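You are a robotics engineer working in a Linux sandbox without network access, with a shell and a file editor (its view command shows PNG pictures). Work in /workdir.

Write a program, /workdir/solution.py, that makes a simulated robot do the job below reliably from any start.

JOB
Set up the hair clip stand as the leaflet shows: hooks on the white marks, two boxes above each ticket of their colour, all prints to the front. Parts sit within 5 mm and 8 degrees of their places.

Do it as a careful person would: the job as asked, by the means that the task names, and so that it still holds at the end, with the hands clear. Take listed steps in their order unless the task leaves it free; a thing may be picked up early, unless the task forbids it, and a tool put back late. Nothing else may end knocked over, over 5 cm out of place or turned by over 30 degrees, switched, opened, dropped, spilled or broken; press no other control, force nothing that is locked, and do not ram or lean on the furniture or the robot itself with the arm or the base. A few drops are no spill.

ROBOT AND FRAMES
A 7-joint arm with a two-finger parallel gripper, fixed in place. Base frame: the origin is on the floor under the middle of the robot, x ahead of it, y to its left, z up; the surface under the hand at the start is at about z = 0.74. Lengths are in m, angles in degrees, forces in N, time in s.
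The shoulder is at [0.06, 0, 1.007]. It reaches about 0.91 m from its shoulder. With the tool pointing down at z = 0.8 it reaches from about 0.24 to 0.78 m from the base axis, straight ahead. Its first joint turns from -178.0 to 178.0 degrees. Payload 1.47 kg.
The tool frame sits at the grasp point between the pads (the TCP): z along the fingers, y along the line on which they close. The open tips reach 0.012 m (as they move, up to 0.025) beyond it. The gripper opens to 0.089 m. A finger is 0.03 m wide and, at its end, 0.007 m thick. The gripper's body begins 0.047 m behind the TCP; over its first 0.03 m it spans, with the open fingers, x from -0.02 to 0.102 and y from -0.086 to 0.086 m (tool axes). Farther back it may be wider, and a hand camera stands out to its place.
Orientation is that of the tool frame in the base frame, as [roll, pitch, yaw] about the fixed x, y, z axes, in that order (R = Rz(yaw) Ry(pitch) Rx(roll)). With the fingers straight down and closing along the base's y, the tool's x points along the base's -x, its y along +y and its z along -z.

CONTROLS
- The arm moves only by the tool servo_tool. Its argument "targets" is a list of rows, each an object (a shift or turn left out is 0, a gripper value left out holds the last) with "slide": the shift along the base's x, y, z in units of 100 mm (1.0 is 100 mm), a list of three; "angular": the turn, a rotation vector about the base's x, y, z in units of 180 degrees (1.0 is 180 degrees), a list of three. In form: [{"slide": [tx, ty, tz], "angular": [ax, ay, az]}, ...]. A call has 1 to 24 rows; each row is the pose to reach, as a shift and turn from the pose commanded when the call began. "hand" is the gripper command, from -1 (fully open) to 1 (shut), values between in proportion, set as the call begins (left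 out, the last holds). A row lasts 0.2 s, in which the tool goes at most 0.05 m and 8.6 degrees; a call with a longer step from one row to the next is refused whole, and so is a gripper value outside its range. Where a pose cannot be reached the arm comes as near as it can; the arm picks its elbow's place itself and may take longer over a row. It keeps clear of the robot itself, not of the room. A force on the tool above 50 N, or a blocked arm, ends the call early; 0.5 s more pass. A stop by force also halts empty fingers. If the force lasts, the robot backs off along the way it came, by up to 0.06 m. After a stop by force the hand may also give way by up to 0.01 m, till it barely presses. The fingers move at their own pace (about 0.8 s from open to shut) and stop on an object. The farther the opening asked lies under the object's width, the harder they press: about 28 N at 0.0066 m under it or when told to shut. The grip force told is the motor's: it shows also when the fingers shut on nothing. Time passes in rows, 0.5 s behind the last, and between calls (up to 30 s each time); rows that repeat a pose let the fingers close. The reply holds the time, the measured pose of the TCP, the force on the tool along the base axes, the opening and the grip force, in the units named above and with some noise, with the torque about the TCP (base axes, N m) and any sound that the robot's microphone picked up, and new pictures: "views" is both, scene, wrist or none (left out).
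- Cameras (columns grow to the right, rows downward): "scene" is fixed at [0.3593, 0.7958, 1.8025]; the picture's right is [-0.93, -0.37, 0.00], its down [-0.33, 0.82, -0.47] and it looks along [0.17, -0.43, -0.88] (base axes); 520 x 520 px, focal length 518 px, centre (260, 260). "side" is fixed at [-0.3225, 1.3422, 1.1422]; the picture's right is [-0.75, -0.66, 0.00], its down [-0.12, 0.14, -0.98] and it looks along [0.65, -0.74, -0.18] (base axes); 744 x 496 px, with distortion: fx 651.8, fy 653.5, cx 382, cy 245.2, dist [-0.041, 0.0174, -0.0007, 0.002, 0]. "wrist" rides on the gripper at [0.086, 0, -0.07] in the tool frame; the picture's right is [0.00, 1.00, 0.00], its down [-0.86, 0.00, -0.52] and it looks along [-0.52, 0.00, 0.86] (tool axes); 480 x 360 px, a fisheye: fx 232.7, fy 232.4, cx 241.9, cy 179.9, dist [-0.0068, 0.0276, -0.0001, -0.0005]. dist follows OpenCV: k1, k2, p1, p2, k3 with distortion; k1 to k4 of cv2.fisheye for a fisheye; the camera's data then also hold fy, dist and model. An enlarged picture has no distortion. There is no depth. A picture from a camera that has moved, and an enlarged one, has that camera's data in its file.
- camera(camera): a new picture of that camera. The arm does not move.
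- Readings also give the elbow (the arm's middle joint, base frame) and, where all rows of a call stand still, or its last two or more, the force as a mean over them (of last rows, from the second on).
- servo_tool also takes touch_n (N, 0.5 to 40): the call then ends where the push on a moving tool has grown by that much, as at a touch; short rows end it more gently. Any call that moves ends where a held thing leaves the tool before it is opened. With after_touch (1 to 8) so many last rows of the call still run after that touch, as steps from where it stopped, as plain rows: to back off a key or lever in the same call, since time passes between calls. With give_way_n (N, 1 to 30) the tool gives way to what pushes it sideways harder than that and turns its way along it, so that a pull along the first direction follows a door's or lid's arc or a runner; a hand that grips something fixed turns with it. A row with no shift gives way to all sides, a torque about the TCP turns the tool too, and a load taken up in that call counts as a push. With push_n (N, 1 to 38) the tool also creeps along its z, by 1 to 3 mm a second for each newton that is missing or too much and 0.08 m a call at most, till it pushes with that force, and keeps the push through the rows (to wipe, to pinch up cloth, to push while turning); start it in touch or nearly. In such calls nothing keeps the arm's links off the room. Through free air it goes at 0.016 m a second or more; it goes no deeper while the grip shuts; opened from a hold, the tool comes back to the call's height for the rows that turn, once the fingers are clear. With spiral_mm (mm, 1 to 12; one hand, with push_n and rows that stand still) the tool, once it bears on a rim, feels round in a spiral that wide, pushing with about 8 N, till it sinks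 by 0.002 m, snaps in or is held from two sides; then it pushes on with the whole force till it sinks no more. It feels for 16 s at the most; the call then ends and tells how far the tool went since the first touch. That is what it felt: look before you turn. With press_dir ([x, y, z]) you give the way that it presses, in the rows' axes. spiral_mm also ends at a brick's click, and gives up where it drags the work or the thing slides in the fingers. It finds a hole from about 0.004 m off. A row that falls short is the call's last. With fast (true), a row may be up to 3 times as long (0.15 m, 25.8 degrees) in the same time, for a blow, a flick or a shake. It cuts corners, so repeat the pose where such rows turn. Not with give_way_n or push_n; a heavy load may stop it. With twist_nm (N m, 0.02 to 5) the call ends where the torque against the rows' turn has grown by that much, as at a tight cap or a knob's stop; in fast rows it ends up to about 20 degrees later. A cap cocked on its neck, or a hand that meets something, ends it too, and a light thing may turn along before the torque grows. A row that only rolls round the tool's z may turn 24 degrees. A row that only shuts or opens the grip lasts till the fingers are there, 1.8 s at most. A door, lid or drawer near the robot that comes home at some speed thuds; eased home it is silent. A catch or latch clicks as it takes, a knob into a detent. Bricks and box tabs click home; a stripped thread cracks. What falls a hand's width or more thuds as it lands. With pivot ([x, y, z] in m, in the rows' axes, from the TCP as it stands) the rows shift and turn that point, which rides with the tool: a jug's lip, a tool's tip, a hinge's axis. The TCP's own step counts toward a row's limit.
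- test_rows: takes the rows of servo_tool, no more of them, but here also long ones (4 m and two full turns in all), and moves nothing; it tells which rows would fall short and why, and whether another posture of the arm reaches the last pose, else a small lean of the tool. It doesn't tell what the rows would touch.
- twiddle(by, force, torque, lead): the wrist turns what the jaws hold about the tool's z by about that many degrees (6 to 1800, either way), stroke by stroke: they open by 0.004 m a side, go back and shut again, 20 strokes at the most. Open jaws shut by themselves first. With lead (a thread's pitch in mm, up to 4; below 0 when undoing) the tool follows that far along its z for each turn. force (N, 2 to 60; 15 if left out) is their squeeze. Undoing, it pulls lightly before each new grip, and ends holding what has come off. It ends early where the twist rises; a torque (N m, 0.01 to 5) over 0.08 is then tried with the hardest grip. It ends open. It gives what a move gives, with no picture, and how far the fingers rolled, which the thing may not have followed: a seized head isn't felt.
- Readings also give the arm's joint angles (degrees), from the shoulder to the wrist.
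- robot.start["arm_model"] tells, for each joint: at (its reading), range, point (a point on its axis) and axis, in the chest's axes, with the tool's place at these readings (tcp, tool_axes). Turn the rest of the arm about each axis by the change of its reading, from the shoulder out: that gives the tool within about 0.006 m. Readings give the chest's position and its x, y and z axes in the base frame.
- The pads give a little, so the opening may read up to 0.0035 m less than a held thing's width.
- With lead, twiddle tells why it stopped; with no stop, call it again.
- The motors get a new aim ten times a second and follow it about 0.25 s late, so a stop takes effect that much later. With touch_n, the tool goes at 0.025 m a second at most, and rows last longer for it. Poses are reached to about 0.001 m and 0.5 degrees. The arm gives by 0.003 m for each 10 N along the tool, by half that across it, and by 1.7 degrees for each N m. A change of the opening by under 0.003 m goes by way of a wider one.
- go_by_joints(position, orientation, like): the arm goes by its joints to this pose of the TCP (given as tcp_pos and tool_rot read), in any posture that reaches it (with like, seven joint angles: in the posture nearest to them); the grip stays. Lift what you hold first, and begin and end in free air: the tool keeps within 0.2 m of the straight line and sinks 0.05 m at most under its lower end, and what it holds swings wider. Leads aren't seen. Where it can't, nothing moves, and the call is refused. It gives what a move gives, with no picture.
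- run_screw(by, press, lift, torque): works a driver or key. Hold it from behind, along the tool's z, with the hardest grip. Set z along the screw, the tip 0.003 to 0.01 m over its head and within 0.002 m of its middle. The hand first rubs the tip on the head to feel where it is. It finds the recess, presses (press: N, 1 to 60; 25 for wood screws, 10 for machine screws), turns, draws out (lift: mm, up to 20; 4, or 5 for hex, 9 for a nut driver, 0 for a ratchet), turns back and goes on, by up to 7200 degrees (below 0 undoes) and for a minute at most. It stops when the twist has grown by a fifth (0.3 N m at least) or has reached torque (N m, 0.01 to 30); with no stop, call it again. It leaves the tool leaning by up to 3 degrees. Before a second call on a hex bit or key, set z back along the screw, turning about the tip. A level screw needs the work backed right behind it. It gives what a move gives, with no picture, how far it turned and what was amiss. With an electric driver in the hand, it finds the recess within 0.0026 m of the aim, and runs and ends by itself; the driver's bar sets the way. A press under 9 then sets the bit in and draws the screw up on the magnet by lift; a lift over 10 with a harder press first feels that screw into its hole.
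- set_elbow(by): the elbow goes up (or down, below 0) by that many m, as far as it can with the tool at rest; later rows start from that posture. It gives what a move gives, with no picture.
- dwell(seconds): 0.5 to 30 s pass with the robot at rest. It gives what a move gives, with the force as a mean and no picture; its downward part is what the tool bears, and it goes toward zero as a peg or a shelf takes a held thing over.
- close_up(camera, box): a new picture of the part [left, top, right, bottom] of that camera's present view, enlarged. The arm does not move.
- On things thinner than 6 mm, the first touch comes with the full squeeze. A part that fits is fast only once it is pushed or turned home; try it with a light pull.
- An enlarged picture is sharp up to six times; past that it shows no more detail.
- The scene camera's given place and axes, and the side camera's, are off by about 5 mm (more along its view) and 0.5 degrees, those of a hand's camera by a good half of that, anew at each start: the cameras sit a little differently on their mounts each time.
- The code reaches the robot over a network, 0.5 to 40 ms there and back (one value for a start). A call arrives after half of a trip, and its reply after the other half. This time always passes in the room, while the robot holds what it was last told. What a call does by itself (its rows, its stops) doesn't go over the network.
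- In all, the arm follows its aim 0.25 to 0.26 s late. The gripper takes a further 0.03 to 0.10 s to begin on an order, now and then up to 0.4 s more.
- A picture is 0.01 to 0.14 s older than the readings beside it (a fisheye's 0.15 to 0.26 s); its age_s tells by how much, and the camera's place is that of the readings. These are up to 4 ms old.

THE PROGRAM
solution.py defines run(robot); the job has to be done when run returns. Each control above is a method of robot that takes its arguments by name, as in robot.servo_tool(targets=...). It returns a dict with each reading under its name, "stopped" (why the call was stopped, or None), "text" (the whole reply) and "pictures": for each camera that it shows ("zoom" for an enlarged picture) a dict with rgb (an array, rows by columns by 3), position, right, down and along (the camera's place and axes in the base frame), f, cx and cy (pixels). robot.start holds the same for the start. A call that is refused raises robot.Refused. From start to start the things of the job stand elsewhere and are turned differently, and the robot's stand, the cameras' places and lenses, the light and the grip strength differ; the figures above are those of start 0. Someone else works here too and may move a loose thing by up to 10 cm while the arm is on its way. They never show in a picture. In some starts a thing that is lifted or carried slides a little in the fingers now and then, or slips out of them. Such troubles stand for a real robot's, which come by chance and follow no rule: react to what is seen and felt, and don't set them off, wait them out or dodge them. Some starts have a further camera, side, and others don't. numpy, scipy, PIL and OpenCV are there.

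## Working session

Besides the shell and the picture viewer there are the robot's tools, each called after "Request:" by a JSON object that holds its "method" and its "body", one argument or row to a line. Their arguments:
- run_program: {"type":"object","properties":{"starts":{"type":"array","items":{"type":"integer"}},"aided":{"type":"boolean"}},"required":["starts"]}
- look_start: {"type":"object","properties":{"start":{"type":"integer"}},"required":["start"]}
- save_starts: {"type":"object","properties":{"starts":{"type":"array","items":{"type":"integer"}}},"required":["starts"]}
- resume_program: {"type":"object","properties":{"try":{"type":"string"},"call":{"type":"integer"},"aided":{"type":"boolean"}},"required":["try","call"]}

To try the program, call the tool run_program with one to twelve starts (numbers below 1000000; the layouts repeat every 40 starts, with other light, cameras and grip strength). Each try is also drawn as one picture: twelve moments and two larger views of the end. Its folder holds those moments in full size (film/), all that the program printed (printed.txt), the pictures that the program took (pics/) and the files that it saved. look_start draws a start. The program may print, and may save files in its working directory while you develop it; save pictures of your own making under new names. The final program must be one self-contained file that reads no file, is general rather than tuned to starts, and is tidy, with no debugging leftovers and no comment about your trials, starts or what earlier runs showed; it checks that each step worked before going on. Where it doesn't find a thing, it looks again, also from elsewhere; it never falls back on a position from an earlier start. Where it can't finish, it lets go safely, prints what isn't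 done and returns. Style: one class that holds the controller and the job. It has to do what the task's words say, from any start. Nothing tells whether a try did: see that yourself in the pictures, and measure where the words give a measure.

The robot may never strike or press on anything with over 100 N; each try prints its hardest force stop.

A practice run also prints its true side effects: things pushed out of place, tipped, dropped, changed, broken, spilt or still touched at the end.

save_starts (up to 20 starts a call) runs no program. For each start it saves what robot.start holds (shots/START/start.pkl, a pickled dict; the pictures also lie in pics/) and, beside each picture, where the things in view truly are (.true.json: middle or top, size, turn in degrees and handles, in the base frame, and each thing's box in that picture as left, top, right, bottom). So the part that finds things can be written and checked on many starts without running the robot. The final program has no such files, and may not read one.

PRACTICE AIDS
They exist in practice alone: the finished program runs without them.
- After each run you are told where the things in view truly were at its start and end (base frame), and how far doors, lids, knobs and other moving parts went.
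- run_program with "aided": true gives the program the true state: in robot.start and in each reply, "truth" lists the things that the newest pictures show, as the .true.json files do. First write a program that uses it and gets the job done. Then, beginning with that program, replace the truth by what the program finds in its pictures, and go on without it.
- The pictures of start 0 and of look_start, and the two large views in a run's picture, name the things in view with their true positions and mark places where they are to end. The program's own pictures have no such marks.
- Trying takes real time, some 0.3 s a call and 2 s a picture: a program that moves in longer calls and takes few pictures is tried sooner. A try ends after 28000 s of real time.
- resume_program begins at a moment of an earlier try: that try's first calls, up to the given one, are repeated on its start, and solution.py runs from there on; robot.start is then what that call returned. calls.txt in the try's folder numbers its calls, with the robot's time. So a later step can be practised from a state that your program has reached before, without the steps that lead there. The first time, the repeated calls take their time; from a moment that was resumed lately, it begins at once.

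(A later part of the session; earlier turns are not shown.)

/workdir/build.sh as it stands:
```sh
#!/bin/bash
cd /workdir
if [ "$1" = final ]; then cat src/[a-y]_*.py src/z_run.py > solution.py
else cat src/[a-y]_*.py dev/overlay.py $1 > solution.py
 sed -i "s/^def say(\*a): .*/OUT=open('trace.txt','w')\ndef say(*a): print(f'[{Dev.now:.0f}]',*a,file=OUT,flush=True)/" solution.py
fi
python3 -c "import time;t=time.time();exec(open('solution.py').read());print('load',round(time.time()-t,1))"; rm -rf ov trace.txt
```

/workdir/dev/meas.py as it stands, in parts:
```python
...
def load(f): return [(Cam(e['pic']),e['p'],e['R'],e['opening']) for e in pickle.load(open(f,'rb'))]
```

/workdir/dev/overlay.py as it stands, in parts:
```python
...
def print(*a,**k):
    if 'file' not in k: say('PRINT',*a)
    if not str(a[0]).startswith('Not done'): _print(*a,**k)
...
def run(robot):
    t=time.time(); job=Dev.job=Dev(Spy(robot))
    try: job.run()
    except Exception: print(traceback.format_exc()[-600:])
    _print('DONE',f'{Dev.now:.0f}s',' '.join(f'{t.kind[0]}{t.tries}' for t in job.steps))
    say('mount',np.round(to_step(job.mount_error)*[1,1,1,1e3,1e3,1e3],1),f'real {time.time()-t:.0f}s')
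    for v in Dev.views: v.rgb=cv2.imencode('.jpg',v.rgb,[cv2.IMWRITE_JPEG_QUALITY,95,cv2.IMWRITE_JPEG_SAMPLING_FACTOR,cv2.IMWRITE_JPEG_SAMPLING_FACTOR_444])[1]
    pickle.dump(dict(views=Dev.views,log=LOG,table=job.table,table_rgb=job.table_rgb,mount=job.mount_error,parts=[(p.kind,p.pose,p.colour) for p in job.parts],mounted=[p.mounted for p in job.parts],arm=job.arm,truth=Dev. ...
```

Request:
{"method": "run_program", "body": {
  "starts": [0,1,2,4,5,13,18,25],
  "aided": true
}}

```text
start 0: the program ran to its end; ended at 115 s after 64 calls; force stops 0; side effects: none; picture: runs/018_start0/film.png
truly, at the start (base frame, m): peg stand middle [0.575, 0.263, 0.85], turned -172.0 degrees; hook bar middle [0.502, 0.601, 0.755], turned 2.0 degrees; header sign middle [0.517, -0.244, 0.775], turned -166.0 degrees; bar hook middle [0.358, 0.424, 0.752], turned -54.0 degrees; hair clip box middle [0.417, -0.094, 0.794], turned -98.0 degrees; hair clip box middle [0.548, -0.112, 0.794], turned -98.0 degrees; bar hook middle [0.442, 0.439, 0.773], turned -11.0 degrees; hair clip box middle [0.373, -0.088, 0.794], turned -98.0 degrees; hair clip box middle [0.504, -0.106, 0.794], turned -98.0 degrees; bar hook middle [0.496, 0.429, 0.773], turned -11.0 degrees; hair clip box middle [0.461, -0.1, 0.794], turned -98.0 degrees; hair clip box middle [0.591, -0.118, 0.794], turned -98.0 degrees
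truly, at the end (base frame, m): peg stand middle [0.575, 0.263, 0.85], turned -172.0 degrees; hook bar middle [0.579, 0.233, 0.901], turned 8.0 degrees; header sign middle [0.517, -0.244, 0.775], turned -166.0 degrees; bar hook middle [0.358, 0.424, 0.752], turned -54.0 degrees; hair clip box middle [0.417, -0.094, 0.794], turned -98.0 degrees; hair clip box middle [0.548, -0.112, 0.794], turned -98.0 degrees; bar hook middle [0.442, 0.439, 0.773], turned -11.0 degrees; hair clip box middle [0.373, -0.088, 0.794], turned -98.0 degrees; hair clip box middle [0.504, -0.106, 0.794], turned -98.0 degrees; bar hook middle [0.496, 0.429, 0.773], turned -11.0 degrees; hair clip box middle [0.461, -0.1, 0.794], turned -98.0 degrees; hair clip box middle [0.591, -0.118, 0.794], turned -98.0 degrees; hook holder middle [0.448, 0.469, 0.762], turned -11.0 degrees; leaflet middle [0.867, 0.527, 0.873], turned -95.0 degrees
ion.py", line 1460, in inspect
    if (step.base and not step.base.part) or not self.locate_mounted(step, views):
                                                 ~~~~~~~~~~~~~~~~~~~^^^^^^^^^^^^^
  File "solution.py", line 1430, in locate_mounted
    fit_edges([part], views, MOUNTED[part.kind], self.others(part), self.stand.pose[:3, :3],
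    ~~~~~~~~~^^^^^^^^^^^^^^^^^^^^^^^^^^^^^^^^^^^^^^^^^^^^^^^^^^^^^^^^^^^^^^^^^^^^^^^^^^^^^^^
              reaches=(4, 3, 2, 1.5, 1, 1))
              ^^^^^^^^^^^^^^^^^^^^^^^^^^^^^
TypeError: fit_edges() takes from 3 to 4 positional arguments but 5 were given

DONE 115s b1 h0 h0 h0 b0 b0 b0 b0 b0 b0 s0

start 1: the program ran to its end; ended at 118 s after 65 calls; force stops 0; side effects: none; picture: runs/018_start1/film.png
truly, at the start (base frame, m): peg stand middle [0.585, 0.154, 0.85], turned -81.0 degrees; hook bar middle [0.508, 0.55, 0.751], turned -1.0 degrees; header sign middle [0.524, -0.259, 0.775], turned 173.0 degrees; bar hook middle [0.423, 0.379, 0.752], turned -8.0 degrees; hair clip box middle [0.55, -0.077, 0.794], turned -94.0 degrees; hair clip box middle [0.682, -0.087, 0.794], turned -94.0 degrees; bar hook middle [0.487, 0.406, 0.773], turned -14.0 degrees; hair clip box middle [0.506, -0.074, 0.794], turned -94.0 degrees; hair clip box middle [0.638, -0.084, 0.794], turned -94.0 degrees; bar hook middle [0.54, 0.392, 0.773], turned -14.0 degrees; hair clip box middle [0.594, -0.08, 0.794], turned -94.0 degrees; hair clip box middle [0.725, -0.09, 0.794], turned -94.0 degrees
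truly, at the end (base frame, m): peg stand middle [0.585, 0.154, 0.85], turned -81.0 degrees; hook bar middle [0.615, 0.157, 0.901], turned -81.0 degrees; header sign middle [0.524, -0.259, 0.775], turned 173.0 degrees; bar hook middle [0.423, 0.379, 0.752], turned -8.0 degrees; hair clip box middle [0.55, -0.077, 0.794], turned -94.0 degrees; hair clip box middle [0.682, -0.087, 0.794], turned -94.0 degrees; bar hook middle [0.487, 0.406, 0.773], turned -14.0 degrees; hair clip box middle [0.506, -0.074, 0.794], turned -94.0 degrees; hair clip box middle [0.638, -0.084, 0.794], turned -94.0 degrees; bar hook middle [0.54, 0.392, 0.773], turned -14.0 degrees; hair clip box middle [0.594, -0.08, 0.794], turned -94.0 degrees; hair clip box middle [0.725, -0.09, 0.794], turned -94.0 degrees; hook holder middle [0.494, 0.435, 0.762], turned -14.0 degrees; slotted carton middle [0.616, -0.082, 0.756], turned -94.0 degrees
ion.py", line 1460, in inspect
    if (step.base and not step.base.part) or not self.locate_mounted(step, views):
                                                 ~~~~~~~~~~~~~~~~~~~^^^^^^^^^^^^^
  File "solution.py", line 1430, in locate_mounted
    fit_edges([part], views, MOUNTED[part.kind], self.others(part), self.stand.pose[:3, :3],
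    ~~~~~~~~~^^^^^^^^^^^^^^^^^^^^^^^^^^^^^^^^^^^^^^^^^^^^^^^^^^^^^^^^^^^^^^^^^^^^^^^^^^^^^^^
              reaches=(4, 3, 2, 1.5, 1, 1))
              ^^^^^^^^^^^^^^^^^^^^^^^^^^^^^
TypeError: fit_edges() takes from 3 to 4 positional arguments but 5 were given

DONE 118s b1 h0 h0 h0 b0 b0 b0 b0 b0 b0 s0

start 2: the program ran to its end; ended at 112 s after 66 calls; force stops 0; side effects: none; picture: runs/018_start2/film.png
truly, at the start (base frame, m): peg stand middle [0.517, -0.317, 0.85], turned 55.0 degrees; hook bar middle [0.512, -0.042, 0.751], turned 53.0 degrees; header sign middle [0.132, -0.568, 0.775], turned 119.0 degrees; bar hook middle [0.623, -0.087, 0.773], turned -36.0 degrees; hair clip box middle [0.195, -0.432, 0.794], turned -140.0 degrees; hair clip box middle [0.28, -0.533, 0.794], turned -140.0 degrees; bar hook middle [0.667, -0.119, 0.773], turned -36.0 degrees; hair clip box middle [0.167, -0.399, 0.794], turned -140.0 degrees; hair clip box middle [0.252, -0.5, 0.794], turned -140.0 degrees; bar hook middle [0.712, -0.151, 0.773], turned -36.0 degrees; hair clip box middle [0.223, -0.466, 0.794], turned -140.0 degrees; hair clip box middle [0.309, -0.567, 0.794], turned -140.0 degrees; hook holder middle [0.685, -0.095, 0.762], turned -36.0 degrees
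truly, at the end (base frame, m): peg stand middle [0.517, -0.317, 0.85], turned 55.0 degrees; hook bar middle [0.492, -0.299, 0.901], turned -125.0 degrees; header sign middle [0.132, -0.568, 0.775], turned 119.0 degrees; bar hook middle [0.623, -0.087, 0.773], turned -36.0 degrees; hair clip box middle [0.195, -0.432, 0.794], turned -140.0 degrees; hair clip box middle [0.28, -0.533, 0.794], turned -140.0 degrees; bar hook middle [0.667, -0.119, 0.773], turned -36.0 degrees; hair clip box middle [0.167, -0.399, 0.794], turned -140.0 degrees; hair clip box middle [0.252, -0.5, 0.794], turned -140.0 degrees; bar hook middle [0.712, -0.151, 0.773], turned -36.0 degrees; hair clip box middle [0.223, -0.466, 0.794], turned -140.0 degrees; hair clip box middle [0.309, -0.567, 0.794], turned -140.0 degrees; slotted carton middle [0.238, -0.483, 0.756], turned -140.0 degrees
ion.py", line 1460, in inspect
    if (step.base and not step.base.part) or not self.locate_mounted(step, views):
                                                 ~~~~~~~~~~~~~~~~~~~^^^^^^^^^^^^^
  File "solution.py", line 1430, in locate_mounted
    fit_edges([part], views, MOUNTED[part.kind], self.others(part), self.stand.pose[:3, :3],
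    ~~~~~~~~~^^^^^^^^^^^^^^^^^^^^^^^^^^^^^^^^^^^^^^^^^^^^^^^^^^^^^^^^^^^^^^^^^^^^^^^^^^^^^^^
              reaches=(4, 3, 2, 1.5, 1, 1))
              ^^^^^^^^^^^^^^^^^^^^^^^^^^^^^
TypeError: fit_edges() takes from 3 to 4 positional arguments but 5 were given

DONE 112s b1 h0 h0 h0 b0 b0 b0 b0 b0 b0 s0

start 4: the program ran to its end; ended at 124 s after 67 calls; force stops 0; side effects: none; picture: runs/018_start4/film.png
truly, at the start (base frame, m): peg stand middle [0.504, 0.246, 0.85], turned -100.0 degrees; hook bar middle [0.432, 0.725, 0.751], turned 160.0 degrees; header sign middle [0.444, -0.174, 0.775], turned 160.0 degrees; bar hook middle [0.238, 0.483, 0.754], turned -122.0 degrees; hair clip box middle [0.408, -0.032, 0.794], turned -79.0 degrees; hair clip box middle [0.537, -0.006, 0.794], turned -79.0 degrees; bar hook middle [0.329, 0.476, 0.773], turned 18.0 degrees; hair clip box middle [0.365, -0.04, 0.794], turned -79.0 degrees; hair clip box middle [0.494, -0.015, 0.794], turned -79.0 degrees; bar hook middle [0.382, 0.494, 0.773], turned 18.0 degrees; hair clip box middle [0.451, -0.023, 0.794], turned -79.0 degrees; hair clip box middle [0.58, 0.002, 0.794], turned -79.0 degrees; hook holder middle [0.32, 0.505, 0.762], turned 18.0 degrees
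truly, at the end (base frame, m): peg stand middle [0.504, 0.246, 0.85], turned -100.0 degrees; hook bar middle [0.534, 0.241, 0.901], turned 80.0 degrees; header sign middle [0.444, -0.174, 0.775], turned 160.0 degrees; bar hook middle [0.238, 0.483, 0.754], turned -122.0 degrees; hair clip box middle [0.408, -0.032, 0.794], turned -79.0 degrees; hair clip box middle [0.537, -0.006, 0.794], turned -79.0 degrees; bar hook middle [0.329, 0.476, 0.773], turned 18.0 degrees; hair clip box middle [0.365, -0.04, 0.794], turned -79.0 degrees; hair clip box middle [0.494, -0.015, 0.794], turned -79.0 degrees; bar hook middle [0.382, 0.494, 0.773], turned 18.0 degrees; hair clip box middle [0.451, -0.023, 0.794], turned -79.0 degrees; hair clip box middle [0.58, 0.002, 0.794], turned -79.0 degrees; slotted carton middle [0.472, -0.019, 0.756], turned -79.0 degrees
ion.py", line 1460, in inspect
    if (step.base and not step.base.part) or not self.locate_mounted(step, views):
                                                 ~~~~~~~~~~~~~~~~~~~^^^^^^^^^^^^^
  File "solution.py", line 1430, in locate_mounted
    fit_edges([part], views, MOUNTED[part.kind], self.others(part), self.stand.pose[:3, :3],
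    ~~~~~~~~~^^^^^^^^^^^^^^^^^^^^^^^^^^^^^^^^^^^^^^^^^^^^^^^^^^^^^^^^^^^^^^^^^^^^^^^^^^^^^^^
              reaches=(4, 3, 2, 1.5, 1, 1))
              ^^^^^^^^^^^^^^^^^^^^^^^^^^^^^
TypeError: fit_edges() takes from 3 to 4 positional arguments but 5 were given

DONE 124s b1 h0 h0 h0 b0 b0 b0 b0 b0 b0 s0

start 5: the program ran to its end; ended at 113 s after 64 calls; force stops 0; side effects: none; picture: runs/018_start5/film.png
truly, at the start (base frame, m): peg stand middle [0.506, 0.274, 0.85], turned -162.0 degrees; hook bar middle [0.37, 0.74, 0.751], turned -173.0 degrees; header sign middle [0.372, -0.112, 0.775], turned 178.0 degrees; bar hook middle [0.273, 0.515, 0.773], turned 10.0 degrees; hair clip box middle [0.421, 0.046, 0.794], turned -108.0 degrees; hair clip box middle [0.546, 0.005, 0.794], turned -108.0 degrees; bar hook middle [0.327, 0.524, 0.773], turned 10.0 degrees; hair clip box middle [0.379, 0.06, 0.794], turned -108.0 degrees; hair clip box middle [0.505, 0.019, 0.794], turned -108.0 degrees; bar hook middle [0.421, 0.553, 0.752], turned 89.0 degrees; hair clip box middle [0.463, 0.032, 0.794], turned -108.0 degrees; hair clip box middle [0.588, -0.009, 0.794], turned -108.0 degrees; slotted carton middle [0.484, 0.026, 0.756], turned -108.0 degrees
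truly, at the end (base frame, m): peg stand middle [0.506, 0.274, 0.85], turned -162.0 degrees; hook bar middle [0.516, 0.245, 0.901], turned -162.0 degrees; header sign middle [0.372, -0.112, 0.775], turned 178.0 degrees; bar hook middle [0.273, 0.515, 0.773], turned 10.0 degrees; hair clip box middle [0.421, 0.046, 0.794], turned -108.0 degrees; hair clip box middle [0.546, 0.005, 0.794], turned -108.0 degrees; bar hook middle [0.327, 0.524, 0.773], turned 10.0 degrees; hair clip box middle [0.379, 0.06, 0.794], turned -108.0 degrees; hair clip box middle [0.505, 0.019, 0.794], turned -108.0 degrees; bar hook middle [0.421, 0.553, 0.752], turned 89.0 degrees; hair clip box middle [0.463, 0.032, 0.794], turned -108.0 degrees; hair clip box middle [0.588, -0.009, 0.794], turned -108.0 degrees; slotted carton middle [0.484, 0.026, 0.756], turned -108.0 degrees
ion.py", line 1460, in inspect
    if (step.base and not step.base.part) or not self.locate_mounted(step, views):
                                                 ~~~~~~~~~~~~~~~~~~~^^^^^^^^^^^^^
  File "solution.py", line 1430, in locate_mounted
    fit_edges([part], views, MOUNTED[part.kind], self.others(part), self.stand.pose[:3, :3],
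    ~~~~~~~~~^^^^^^^^^^^^^^^^^^^^^^^^^^^^^^^^^^^^^^^^^^^^^^^^^^^^^^^^^^^^^^^^^^^^^^^^^^^^^^^
              reaches=(4, 3, 2, 1.5, 1, 1))
              ^^^^^^^^^^^^^^^^^^^^^^^^^^^^^
TypeError: fit_edges() takes from 3 to 4 positional arguments but 5 were given

DONE 113s b1 h0 h0 h0 b0 b0 b0 b0 b0 b0 s0

start 13: the program ran to its end; ended at 119 s after 67 calls; force stops 0; side effects: none; picture: runs/018_start13/film.png
truly, at the start (base frame, m): peg stand middle [0.566, 0.151, 0.85], turned -160.0 degrees; hook bar middle [0.433, 0.617, 0.755], turned -8.0 degrees; header sign middle [0.448, -0.224, 0.775], turned 160.0 degrees; bar hook middle [0.369, 0.39, 0.773], turned 26.0 degrees; hair clip box middle [0.353, -0.093, 0.794], turned -84.0 degrees; hair clip box middle [0.484, -0.079, 0.794], turned -84.0 degrees; bar hook middle [0.419, 0.415, 0.773], turned 26.0 degrees; hair clip box middle [0.309, -0.097, 0.794], turned -84.0 degrees; hair clip box middle [0.441, -0.084, 0.794], turned -84.0 degrees; bar hook middle [0.468, 0.439, 0.773], turned 26.0 degrees; hair clip box middle [0.397, -0.088, 0.794], turned -84.0 degrees; hair clip box middle [0.528, -0.074, 0.794], turned -84.0 degrees; hook holder middle [0.405, 0.442, 0.762], turned 26.0 degrees
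truly, at the end (base frame, m): peg stand middle [0.566, 0.151, 0.85], turned -160.0 degrees; hook bar middle [0.577, 0.123, 0.901], turned 20.0 degrees; header sign middle [0.448, -0.224, 0.775], turned 160.0 degrees; bar hook middle [0.369, 0.39, 0.773], turned 26.0 degrees; hair clip box middle [0.353, -0.093, 0.794], turned -84.0 degrees; hair clip box middle [0.484, -0.079, 0.794], turned -84.0 degrees; bar hook middle [0.419, 0.415, 0.773], turned 26.0 degrees; hair clip box middle [0.309, -0.097, 0.794], turned -84.0 degrees; hair clip box middle [0.441, -0.084, 0.794], turned -84.0 degrees; bar hook middle [0.468, 0.439, 0.773], turned 26.0 degrees; hair clip box middle [0.397, -0.088, 0.794], turned -84.0 degrees; hair clip box middle [0.528, -0.074, 0.794], turned -84.0 degrees
ion.py", line 1460, in inspect
    if (step.base and not step.base.part) or not self.locate_mounted(step, views):
                                                 ~~~~~~~~~~~~~~~~~~~^^^^^^^^^^^^^
  File "solution.py", line 1430, in locate_mounted
    fit_edges([part], views, MOUNTED[part.kind], self.others(part), self.stand.pose[:3, :3],
    ~~~~~~~~~^^^^^^^^^^^^^^^^^^^^^^^^^^^^^^^^^^^^^^^^^^^^^^^^^^^^^^^^^^^^^^^^^^^^^^^^^^^^^^^
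              reaches=(4, 3, 2, 1.5, 1, 1))
              ^^^^^^^^^^^^^^^^^^^^^^^^^^^^^
TypeError: fit_edges() takes from 3 to 4 positional arguments but 5 were given

DONE 119s b1 h0 h0 h0 b0 b0 b0 b0 b0 b0 s0

start 18: the program ran to its end; ended at 143 s after 85 calls; force stops 0; side effects: none; picture: runs/018_start18/film.png
truly, at the start (base frame, m): peg stand middle [0.557, -0.351, 0.85], turned 90.0 degrees; hook bar middle [0.921, 0.031, 0.751], turned -67.0 degrees; header sign middle [0.297, -0.601, 0.775], turned 141.0 degrees; bar hook middle [0.61, -0.02, 0.773], turned -41.0 degrees; hair clip box middle [0.299, -0.418, 0.794], turned -136.0 degrees; hair clip box middle [0.39, -0.513, 0.794], turned -136.0 degrees; bar hook middle [0.651, -0.057, 0.773], turned -41.0 degrees; hair clip box middle [0.268, -0.386, 0.794], turned -136.0 degrees; hair clip box middle [0.36, -0.482, 0.794], turned -136.0 degrees; bar hook middle [0.692, -0.093, 0.773], turned -41.0 degrees; hair clip box middle [0.329, -0.45, 0.794], turned -136.0 degrees; hair clip box middle [0.421, -0.545, 0.794], turned -136.0 degrees; slotted carton middle [0.345, -0.466, 0.756], turned -136.0 degrees; sign holder middle [0.297, -0.601, 0.75], turned -39.0 degrees
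truly, at the end (base frame, m): peg stand middle [0.557, -0.351, 0.85], turned 90.0 degrees; hook bar middle [0.921, 0.031, 0.751], turned -67.0 degrees; header sign middle [0.297, -0.601, 0.775], turned 141.0 degrees; bar hook middle [0.61, -0.02, 0.773], turned -41.0 degrees; hair clip box middle [0.299, -0.418, 0.794], turned -136.0 degrees; hair clip box middle [0.39, -0.513, 0.794], turned -136.0 degrees; bar hook middle [0.651, -0.057, 0.773], turned -41.0 degrees; hair clip box middle [0.268, -0.386, 0.794], turned -136.0 degrees; hair clip box middle [0.36, -0.482, 0.794], turned -136.0 degrees; bar hook middle [0.692, -0.093, 0.773], turned -41.0 degrees; hair clip box middle [0.329, -0.45, 0.794], turned -136.0 degrees; hair clip box middle [0.421, -0.545, 0.794], turned -136.0 degrees; slotted carton middle [0.345, -0.466, 0.756], turned -136.0 degrees; sign holder middle [0.297, -0.601, 0.75], turned -39.0 degrees
there is no way to grip the bar
there is no way to grip the bar
there is no way to grip the bar
there is no way to grip the bar
DONE 143s b4 h0 h0 h0 b0 b0 b0 b0 b0 b0 s0

start 25: the program ran to its end; ended at 546 s after 281 calls; force stops 0; side effects: none; picture: runs/018_start25/film.png
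truly, at the start (base frame, m): peg stand middle [0.568, 0.306, 0.85], turned 83.0 degrees; hook bar middle [0.159, 0.53, 0.755], turned 40.0 degrees; header sign middle [0.781, -0.042, 0.775], turned -119.0 degrees; bar hook middle [0.214, 0.379, 0.773], turned 7.0 degrees; hair clip box middle [0.592, 0.011, 0.794], turned -47.0 degrees; hair clip box middle [0.689, 0.101, 0.794], turned -47.0 degrees; bar hook middle [0.269, 0.386, 0.773], turned 7.0 degrees; hair clip box middle [0.56, -0.019, 0.794], turned -47.0 degrees; hair clip box middle [0.656, 0.071, 0.794], turned -47.0 degrees; bar hook middle [0.323, 0.393, 0.773], turned 7.0 degrees; hair clip box middle [0.624, 0.041, 0.794], turned -47.0 degrees; hair clip box middle [0.721, 0.131, 0.794], turned -47.0 degrees; bar holder middle [0.159, 0.53, 0.745], turned 40.0 degrees; hook holder middle [0.265, 0.416, 0.762], turned 7.0 degrees
truly, at the end (base frame, m): peg stand middle [0.568, 0.306, 0.85], turned 83.0 degrees; hook bar middle [0.586, 0.3, 0.754], turned -97.0 degrees; header sign middle [0.781, -0.042, 0.775], turned -119.0 degrees; bar hook middle [0.214, 0.379, 0.773], turned 7.0 degrees; hair clip box middle [0.592, 0.011, 0.794], turned -47.0 degrees; hair clip box middle [0.689, 0.101, 0.794], turned -47.0 degrees; bar hook middle [0.269, 0.386, 0.773], turned 7.0 degrees; hair clip box middle [0.56, -0.019, 0.794], turned -47.0 degrees; hair clip box middle [0.656, 0.071, 0.794], turned -47.0 degrees; bar hook middle [0.323, 0.393, 0.773], turned 7.0 degrees; hair clip box middle [0.624, 0.041, 0.794], turned -47.0 degrees; hair clip box middle [0.721, 0.131, 0.794], turned -47.0 degrees; slotted carton middle [0.64, 0.056, 0.756], turned -47.0 degrees
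the bar slipped out of the fingers
no bar was found
no bar was found
no bar was found
DONE 546s b4 h0 h0 h0 b0 b0 b0 b0 b0 b0 s0
```

```bash
cd /workdir; sed -i "s/self.others(part), self.stand.pose\[:3, :3\],/self.others(part), axes=self.stand.pose[:3, :3],/" src/g_job.py; grep -n "axes=self.stand" src/g_job.py; awk '/hover bar/{n++} n>=1' runs/018_start25/trace.txt | sed -E 's/ +/ /g' | cut -c1-170 | head -24; grep -E "found bar|REGRIP" runs/018_start18/trace.txt | head -4 | cut -c1-170; python3 -c "
import pickle
for s in (18,25,4,5): print(s,pickle.load(open(f'/workdir/shots/{s}/start.pkl','rb'))['chest position'])"
```

```text
623:            fit_edges([part], views, MOUNTED[part.kind], self.others(part), axes=self.stand.pose[:3, :3],
[68] == hover bar [158.4 529.6 755.6] [ -0. 0.1 -139.8] s=0.86/647 call 34
[78] fit bar [159.4 529.2 755.6] [ -0. 0.1 -139.5] s=0.81/299 d [-0.5 1. 0. ] [-0. -0. 0.3] v [16, 17] ERR [0.2 0.9 0.6] y40 t0
[78] plan cost 1.3 [-0. 0. 26.] [ 0. 0. -1.] [ 79. 22. 0. 111. -0. 48. 39.]
[80] trim [ 0.7 1.1 -0. ] [-0.4 -0.1 -0.1]
[81] slide free end-goal [-1.1 1.3 0.8] F [0.5 0.1 0.2] T [ 0.02 -0.01 -0.02]
[82] trim [-1.4 -0.9 0.8] [-0.3 0.1 -0.1]
[84] grip 8.2 F [0.6, -0.2, 0.5]
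[90] fit bar [ 549.8 307.3 1096.8] [ 0. 0. 83.2] s=0.95/124 d [-0.7 -0.2 0.6] [ 0. -0.1 0.2] v [18, 19] ERR [-0.7 0.2 1.8] y-97 t0
[90] fit stand [568.2 305. 850. ] [ 0.1 0.1 82.8] s=0.82/271 d [-0.4 -0.9 0. ] [-0. -0. -0.2] v [18] ERR [-1. -0.4 -0. ] y83 t0
[92] fit bar [550.5 307.5 966.1] [ 0.1 -0. 82.6] s=0.99/124 d [-0. 0. -0.1] [-0. -0.2 -0.1] v [20, 21] ERR [-0.4 -0.5 1.1] y-97 t0
[92] fit stand [568.2 305.2 850. ] [ 0.1 0.1 83. ] s=0.90/404 d [ 0.2 0.1 -0. ] [-0. 0. 0.1] v [20, 21] ERR [-0.8 -0.3 -0. ] y83 t0
[92] TRUTH new hook bar [0.586, 0.3, 0.754] -97.0 90
[93] PRINT the bar slipped out of the fingers
[96] slide free end-goal [ 0.1 -0.9 0.7] F [-0.8 0.2 -0.3] T [ 0. -0.02 -0.02]
[104] inspect v 22 stand 0.81 
[104] errs 
[113] found no bar
[129] found bar holder [159.8 529. 743.9] [ 0. 0. -139.4] s=0.82/249 c=1.39 v 29 ERR [-0.6 0.5 -1.1] y40 t0
[129] found no bar
[146] found no bar
[162] found no bar
[177] found no bar
[191] found bar holder [158.9 528.7 743.3] [-0. 0.2 40.5] s=0.86/272 c=1.41 v 41 ERR [-0.3 -0.1 -1.7] y40 t0
[191] found no bar
[34] found bar holder [812.   24.  743.8] [  0.   0. -45.] s=0.92/460 c=1.33 v 0 ERR [ 1.4  1.4 -1.2] y-45 t0
[34] found bar [923.1  31.3 749.6] [ -0.    0.1 113.4] s=0.78/1279 c=0.63 v 0 ERR [-0.6 -2.1 -1.4] y-67 t0
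[71] == REGRIP bar [923.1  31.3 749.6] [ -0.    0.1 113.4] s=0.78/1279
[92] found bar holder [811.5  23.7 744.6] [ -0.    0.1 135. ] s=0.91/149 c=0.93 v 20 ERR [-1.3 -0.8 -0.4] y-45 t0
18 [0.0, 0.0001, 1.0068]
25 [-0.0001, -0.0002, 1.0069]
4 [0.0001, -0.0001, 1.0071]
5 [-0.0, 0.0001, 1.007]
```

```bash
cd /workdir; sed -i "s/print(traceback.format_exc()\[-600:\])/say(traceback.format_exc()); _print('CRASH',traceback.format_exc()[-200:])/" dev/overlay.py; ./build.sh; python3 -m pyflakes solution.py 2>/dev/null | grep -v "undefined name '\(NAMES\|brief\)'" | head
```

```text
load 0.8
```

Request:
{"method": "run_program", "body": {
  "starts": [0,1,2,4,5,13],
  "aided": true
}}

```text
start 0: the program ran to its end; ended at 533 s after 356 calls; force stops 0; side effects: none; picture: runs/019_start0/film.png
truly, at the start (base frame, m): peg stand middle [0.575, 0.263, 0.85], turned -172.0 degrees; hook bar middle [0.502, 0.601, 0.755], turned 2.0 degrees; header sign middle [0.517, -0.244, 0.775], turned -166.0 degrees; bar hook middle [0.358, 0.424, 0.752], turned -54.0 degrees; hair clip box middle [0.417, -0.094, 0.794], turned -98.0 degrees; hair clip box middle [0.548, -0.112, 0.794], turned -98.0 degrees; bar hook middle [0.442, 0.439, 0.773], turned -11.0 degrees; hair clip box middle [0.373, -0.088, 0.794], turned -98.0 degrees; hair clip box middle [0.504, -0.106, 0.794], turned -98.0 degrees; bar hook middle [0.496, 0.429, 0.773], turned -11.0 degrees; hair clip box middle [0.461, -0.1, 0.794], turned -98.0 degrees; hair clip box middle [0.591, -0.118, 0.794], turned -98.0 degrees
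truly, at the end (base frame, m): peg stand middle [0.575, 0.263, 0.85], turned -172.0 degrees; hook bar middle [0.579, 0.234, 0.901], turned 8.0 degrees; header sign middle [0.583, 0.209, 0.971], turned -172.0 degrees; bar hook middle [0.575, 0.274, 0.898], turned -172.0 degrees; hair clip box middle [0.658, 0.281, 0.853], turned -173.0 degrees; hair clip box middle [0.654, 0.305, 0.854], turned -172.0 degrees; bar hook middle [0.49, 0.262, 0.898], turned -172.0 degrees; hair clip box middle [0.572, 0.292, 0.854], turned -172.0 degrees; hair clip box middle [0.575, 0.271, 0.853], turned -172.0 degrees; bar hook middle [0.657, 0.285, 0.898], turned -172.0 degrees; hair clip box middle [0.487, 0.282, 0.854], turned -172.0 degrees; hair clip box middle [0.49, 0.26, 0.853], turned -172.0 degrees; hook holder middle [0.448, 0.469, 0.762], turned -11.0 degrees; leaflet middle [0.867, 0.527, 0.873], turned -95.0 degrees
DONE 533s b1 h1 h1 h1 b1 b1 b1 b1 b1 b1 s1

start 1: the program ran to its end; ended at 465 s after 316 calls; force stops 0; side effects: hung orange is still touched; picture: runs/019_start1/film.png
truly, at the start (base frame, m): peg stand middle [0.585, 0.154, 0.85], turned -81.0 degrees; hook bar middle [0.508, 0.55, 0.751], turned -1.0 degrees; header sign middle [0.524, -0.259, 0.775], turned 173.0 degrees; bar hook middle [0.423, 0.379, 0.752], turned -8.0 degrees; hair clip box middle [0.55, -0.077, 0.794], turned -94.0 degrees; hair clip box middle [0.682, -0.087, 0.794], turned -94.0 degrees; bar hook middle [0.487, 0.406, 0.773], turned -14.0 degrees; hair clip box middle [0.506, -0.074, 0.794], turned -94.0 degrees; hair clip box middle [0.638, -0.084, 0.794], turned -94.0 degrees; bar hook middle [0.54, 0.392, 0.773], turned -14.0 degrees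; hair clip box middle [0.594, -0.08, 0.794], turned -94.0 degrees; hair clip box middle [0.725, -0.09, 0.794], turned -94.0 degrees
truly, at the end (base frame, m): peg stand middle [0.574, 0.13, 0.85], turned -77.0 degrees; hook bar middle [0.604, 0.136, 0.901], turned -77.0 degrees; header sign middle [0.524, -0.259, 0.775], turned 173.0 degrees; bar hook middle [0.564, 0.128, 0.898], turned -77.0 degrees; hair clip box middle [0.548, 0.21, 0.853], turned -77.0 degrees; hair clip box middle [0.524, 0.204, 0.854], turned -77.0 degrees; bar hook middle [0.584, 0.04, 0.898], turned -77.0 degrees; hair clip box middle [0.568, 0.128, 0.853], turned -77.0 degrees; hair clip box middle [0.544, 0.123, 0.854], turned -72.0 degrees; bar hook middle [0.545, 0.209, 0.898], turned -77.0 degrees; hair clip box middle [0.589, 0.04, 0.853], turned -69.0 degrees; hair clip box middle [0.534, 0.069, 0.97], turned 101.0 degrees; slotted carton middle [0.614, -0.082, 0.756], turned -94.0 degrees; sign holder middle [0.524, -0.259, 0.75], turned -7.0 degrees; hook holder middle [0.494, 0.434, 0.762], turned -14.0 degrees
a move through free air was stopped
there is no clear way
there is no clear way
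a move was refused: it found no way there; nothing moved
DONE 464s b1 h1 h1 h1 b1 b1 b1 b1 b1 b1 s0

start 2: the program ran to its end; ended at 641 s after 433 calls; force stops 0; side effects: none; picture: runs/019_start2/film.png
truly, at the start (base frame, m): peg stand middle [0.517, -0.317, 0.85], turned 55.0 degrees; hook bar middle [0.512, -0.042, 0.751], turned 53.0 degrees; header sign middle [0.132, -0.568, 0.775], turned 119.0 degrees; bar hook middle [0.623, -0.087, 0.773], turned -36.0 degrees; hair clip box middle [0.195, -0.432, 0.794], turned -140.0 degrees; hair clip box middle [0.28, -0.533, 0.794], turned -140.0 degrees; bar hook middle [0.667, -0.119, 0.773], turned -36.0 degrees; hair clip box middle [0.167, -0.399, 0.794], turned -140.0 degrees; hair clip box middle [0.252, -0.5, 0.794], turned -140.0 degrees; bar hook middle [0.712, -0.151, 0.773], turned -36.0 degrees; hair clip box middle [0.223, -0.466, 0.794], turned -140.0 degrees; hair clip box middle [0.309, -0.567, 0.794], turned -140.0 degrees; hook holder middle [0.685, -0.095, 0.762], turned -36.0 degrees
truly, at the end (base frame, m): peg stand middle [0.517, -0.317, 0.85], turned 55.0 degrees; hook bar middle [0.493, -0.299, 0.901], turned 55.0 degrees; header sign middle [0.471, -0.285, 0.971], turned 55.0 degrees; bar hook middle [0.574, -0.251, 0.898], turned 55.0 degrees; hair clip box middle [0.494, -0.402, 0.854], turned 55.0 degrees; hair clip box middle [0.475, -0.389, 0.853], turned 55.0 degrees; bar hook middle [0.478, -0.391, 0.898], turned 55.0 degrees; hair clip box middle [0.524, -0.319, 0.853], turned 55.0 degrees; hair clip box middle [0.542, -0.331, 0.854], turned 55.0 degrees; bar hook middle [0.526, -0.321, 0.898], turned 55.0 degrees; hair clip box middle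 [0.589, -0.261, 0.854], turned 55.0 degrees; hair clip box middle [0.572, -0.25, 0.853], turned 56.0 degrees; slotted carton middle [0.237, -0.482, 0.756], turned -140.0 degrees
the hook has shifted too far in the fingers
there is no clear way
DONE 641s b1 h1 h1 h2 b2 b1 b1 b1 b1 b1 s1

start 4: the program ran to its end; ended at 607 s after 427 calls; force stops 0; side effects: none; picture: runs/019_start4/film.png
truly, at the start (base frame, m): peg stand middle [0.504, 0.246, 0.85], turned -100.0 degrees; hook bar middle [0.432, 0.725, 0.751], turned 160.0 degrees; header sign middle [0.444, -0.174, 0.775], turned 160.0 degrees; bar hook middle [0.238, 0.483, 0.754], turned -122.0 degrees; hair clip box middle [0.408, -0.032, 0.794], turned -79.0 degrees; hair clip box middle [0.537, -0.006, 0.794], turned -79.0 degrees; bar hook middle [0.329, 0.476, 0.773], turned 18.0 degrees; hair clip box middle [0.365, -0.04, 0.794], turned -79.0 degrees; hair clip box middle [0.494, -0.015, 0.794], turned -79.0 degrees; bar hook middle [0.382, 0.494, 0.773], turned 18.0 degrees; hair clip box middle [0.451, -0.023, 0.794], turned -79.0 degrees; hair clip box middle [0.58, 0.002, 0.794], turned -79.0 degrees; hook holder middle [0.32, 0.505, 0.762], turned 18.0 degrees
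truly, at the end (base frame, m): peg stand middle [0.493, 0.269, 0.85], turned -110.0 degrees; hook bar middle [0.522, 0.26, 0.901], turned 70.0 degrees; header sign middle [0.545, 0.251, 0.971], turned -110.0 degrees; bar hook middle [0.484, 0.273, 0.898], turned -110.0 degrees; hair clip box middle [0.493, 0.359, 0.854], turned -111.0 degrees; hair clip box middle [0.516, 0.35, 0.853], turned -107.0 degrees; bar hook middle [0.454, 0.194, 0.898], turned -110.0 degrees; hair clip box middle [0.466, 0.28, 0.854], turned -110.0 degrees; hair clip box middle [0.487, 0.272, 0.853], turned -110.0 degrees; bar hook middle [0.513, 0.352, 0.898], turned -110.0 degrees; hair clip box middle [0.436, 0.2, 0.854], turned -110.0 degrees; hair clip box middle [0.459, 0.193, 0.853], turned -115.0 degrees; slotted carton middle [0.47, -0.019, 0.756], turned -79.0 degrees; hook holder middle [0.32, 0.505, 0.762], turned 19.0 degrees
a move through free air was stopped
there is no clear way
there is no clear way
DONE 607s b1 h1 h1 h2 b1 b1 b1 b1 b1 b2 s1

start 5: the program ran to its end; ended at 1046 s after 620 calls; force stops 1, the hardest at 50 N; side effects: none; picture: runs/019_start5/film.png
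truly, at the start (base frame, m): peg stand middle [0.506, 0.274, 0.85], turned -162.0 degrees; hook bar middle [0.37, 0.74, 0.751], turned -173.0 degrees; header sign middle [0.372, -0.112, 0.775], turned 178.0 degrees; bar hook middle [0.273, 0.515, 0.773], turned 10.0 degrees; hair clip box middle [0.421, 0.046, 0.794], turned -108.0 degrees; hair clip box middle [0.546, 0.005, 0.794], turned -108.0 degrees; bar hook middle [0.327, 0.524, 0.773], turned 10.0 degrees; hair clip box middle [0.379, 0.06, 0.794], turned -108.0 degrees; hair clip box middle [0.505, 0.019, 0.794], turned -108.0 degrees; bar hook middle [0.421, 0.553, 0.752], turned 89.0 degrees; hair clip box middle [0.463, 0.032, 0.794], turned -108.0 degrees; hair clip box middle [0.588, -0.009, 0.794], turned -108.0 degrees; slotted carton middle [0.484, 0.026, 0.756], turned -108.0 degrees
truly, at the end (base frame, m): peg stand middle [0.506, 0.274, 0.85], turned -162.0 degrees; hook bar middle [0.515, 0.245, 0.901], turned -162.0 degrees; header sign middle [0.502, 0.203, 0.867], turned -170.0 degrees; bar hook middle [0.423, 0.258, 0.898], turned -162.0 degrees; hair clip box middle [0.578, 0.329, 0.854], turned -162.0 degrees; hair clip box middle [0.585, 0.307, 0.853], turned -162.0 degrees; bar hook middle [0.584, 0.31, 0.898], turned -162.0 degrees; hair clip box middle [0.497, 0.298, 0.853], turned -165.0 degrees; hair clip box middle [0.491, 0.316, 0.854], turned -165.0 degrees; bar hook middle [0.502, 0.284, 0.898], turned -162.0 degrees; hair clip box middle [0.424, 0.254, 0.853], turned -162.0 degrees; hair clip box middle [0.417, 0.275, 0.854], turned -162.0 degrees; slotted carton middle [0.483, 0.026, 0.756], turned -108.0 degrees
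the sign is not on the stand
no sign was found
a move through free air was stopped
the rear purple box is not on the stand
no box was found
no box was found
no box was found
DONE 1046s b1 h1 h1 h1 b4 b1 b1 b1 b1 b1 s3

start 13: the program ran to its end; ended at 557 s after 389 calls; force stops 0; side effects: none; picture: runs/019_start13/film.png
truly, at the start (base frame, m): peg stand middle [0.566, 0.151, 0.85], turned -160.0 degrees; hook bar middle [0.433, 0.617, 0.755], turned -8.0 degrees; header sign middle [0.448, -0.224, 0.775], turned 160.0 degrees; bar hook middle [0.369, 0.39, 0.773], turned 26.0 degrees; hair clip box middle [0.353, -0.093, 0.794], turned -84.0 degrees; hair clip box middle [0.484, -0.079, 0.794], turned -84.0 degrees; bar hook middle [0.419, 0.415, 0.773], turned 26.0 degrees; hair clip box middle [0.309, -0.097, 0.794], turned -84.0 degrees; hair clip box middle [0.441, -0.084, 0.794], turned -84.0 degrees; bar hook middle [0.468, 0.439, 0.773], turned 26.0 degrees; hair clip box middle [0.397, -0.088, 0.794], turned -84.0 degrees; hair clip box middle [0.528, -0.074, 0.794], turned -84.0 degrees; hook holder middle [0.405, 0.442, 0.762], turned 26.0 degrees
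truly, at the end (base frame, m): peg stand middle [0.566, 0.151, 0.85], turned -160.0 degrees; hook bar middle [0.576, 0.123, 0.901], turned 20.0 degrees; header sign middle [0.586, 0.1, 0.971], turned -160.0 degrees; bar hook middle [0.564, 0.162, 0.898], turned -160.0 degrees; hair clip box middle [0.637, 0.208, 0.854], turned -160.0 degrees; hair clip box middle [0.644, 0.188, 0.853], turned -160.0 degrees; bar hook middle [0.643, 0.191, 0.898], turned -160.0 degrees; hair clip box middle [0.558, 0.179, 0.854], turned -158.0 degrees; hair clip box middle [0.566, 0.158, 0.853], turned -160.0 degrees; bar hook middle [0.485, 0.132, 0.898], turned -160.0 degrees; hair clip box middle [0.478, 0.15, 0.854], turned -159.0 degrees; hair clip box middle [0.486, 0.129, 0.853], turned -160.0 degrees; slotted carton middle [0.418, -0.086, 0.756], turned -84.0 degrees
DONE 557s b1 h1 h1 h1 b1 b1 b1 b1 b1 b1 s1
```

```bash
cd /workdir; ls; wc -l src/*; cat build.sh; ls runs | tail -20
```

```text
__pycache__
build.sh
dev
layouts.py
pics
runs
shots
solution.py
src
src_015
start0
v
  194 src/a_geometry.py
  112 src/b_shapes.py
   43 src/c_vision.py
  121 src/d_fit.py
  215 src/e_find.py
  122 src/f_grips.py
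  709 src/g_job.py
 1516 total
#!/bin/bash
cd /workdir
if [ "$1" = final ]; then cat src/[a-y]_*.py src/z_run.py > solution.py
else cat src/[a-y]_*.py dev/overlay.py $1 > solution.py
 sed -i "s/^def say(\*a): .*/OUT=open('trace.txt','w')\ndef say(*a): print(f'[{Dev.now:.0f}]',*a,file=OUT,flush=True)/" solution.py
fi
python3 -c "import time;t=time.time();exec(open('solution.py').read());print('load',round(time.time()-t,1))"; rm -rf ov trace.txt
015_start24
016_start12
017_start12
017_start2
017_start24
017_start4
018_start0
018_start1
018_start13
018_start18
018_start2
018_start25
018_start4
018_start5
019_start0
019_start1
019_start13
019_start2
019_start4
019_start5
```

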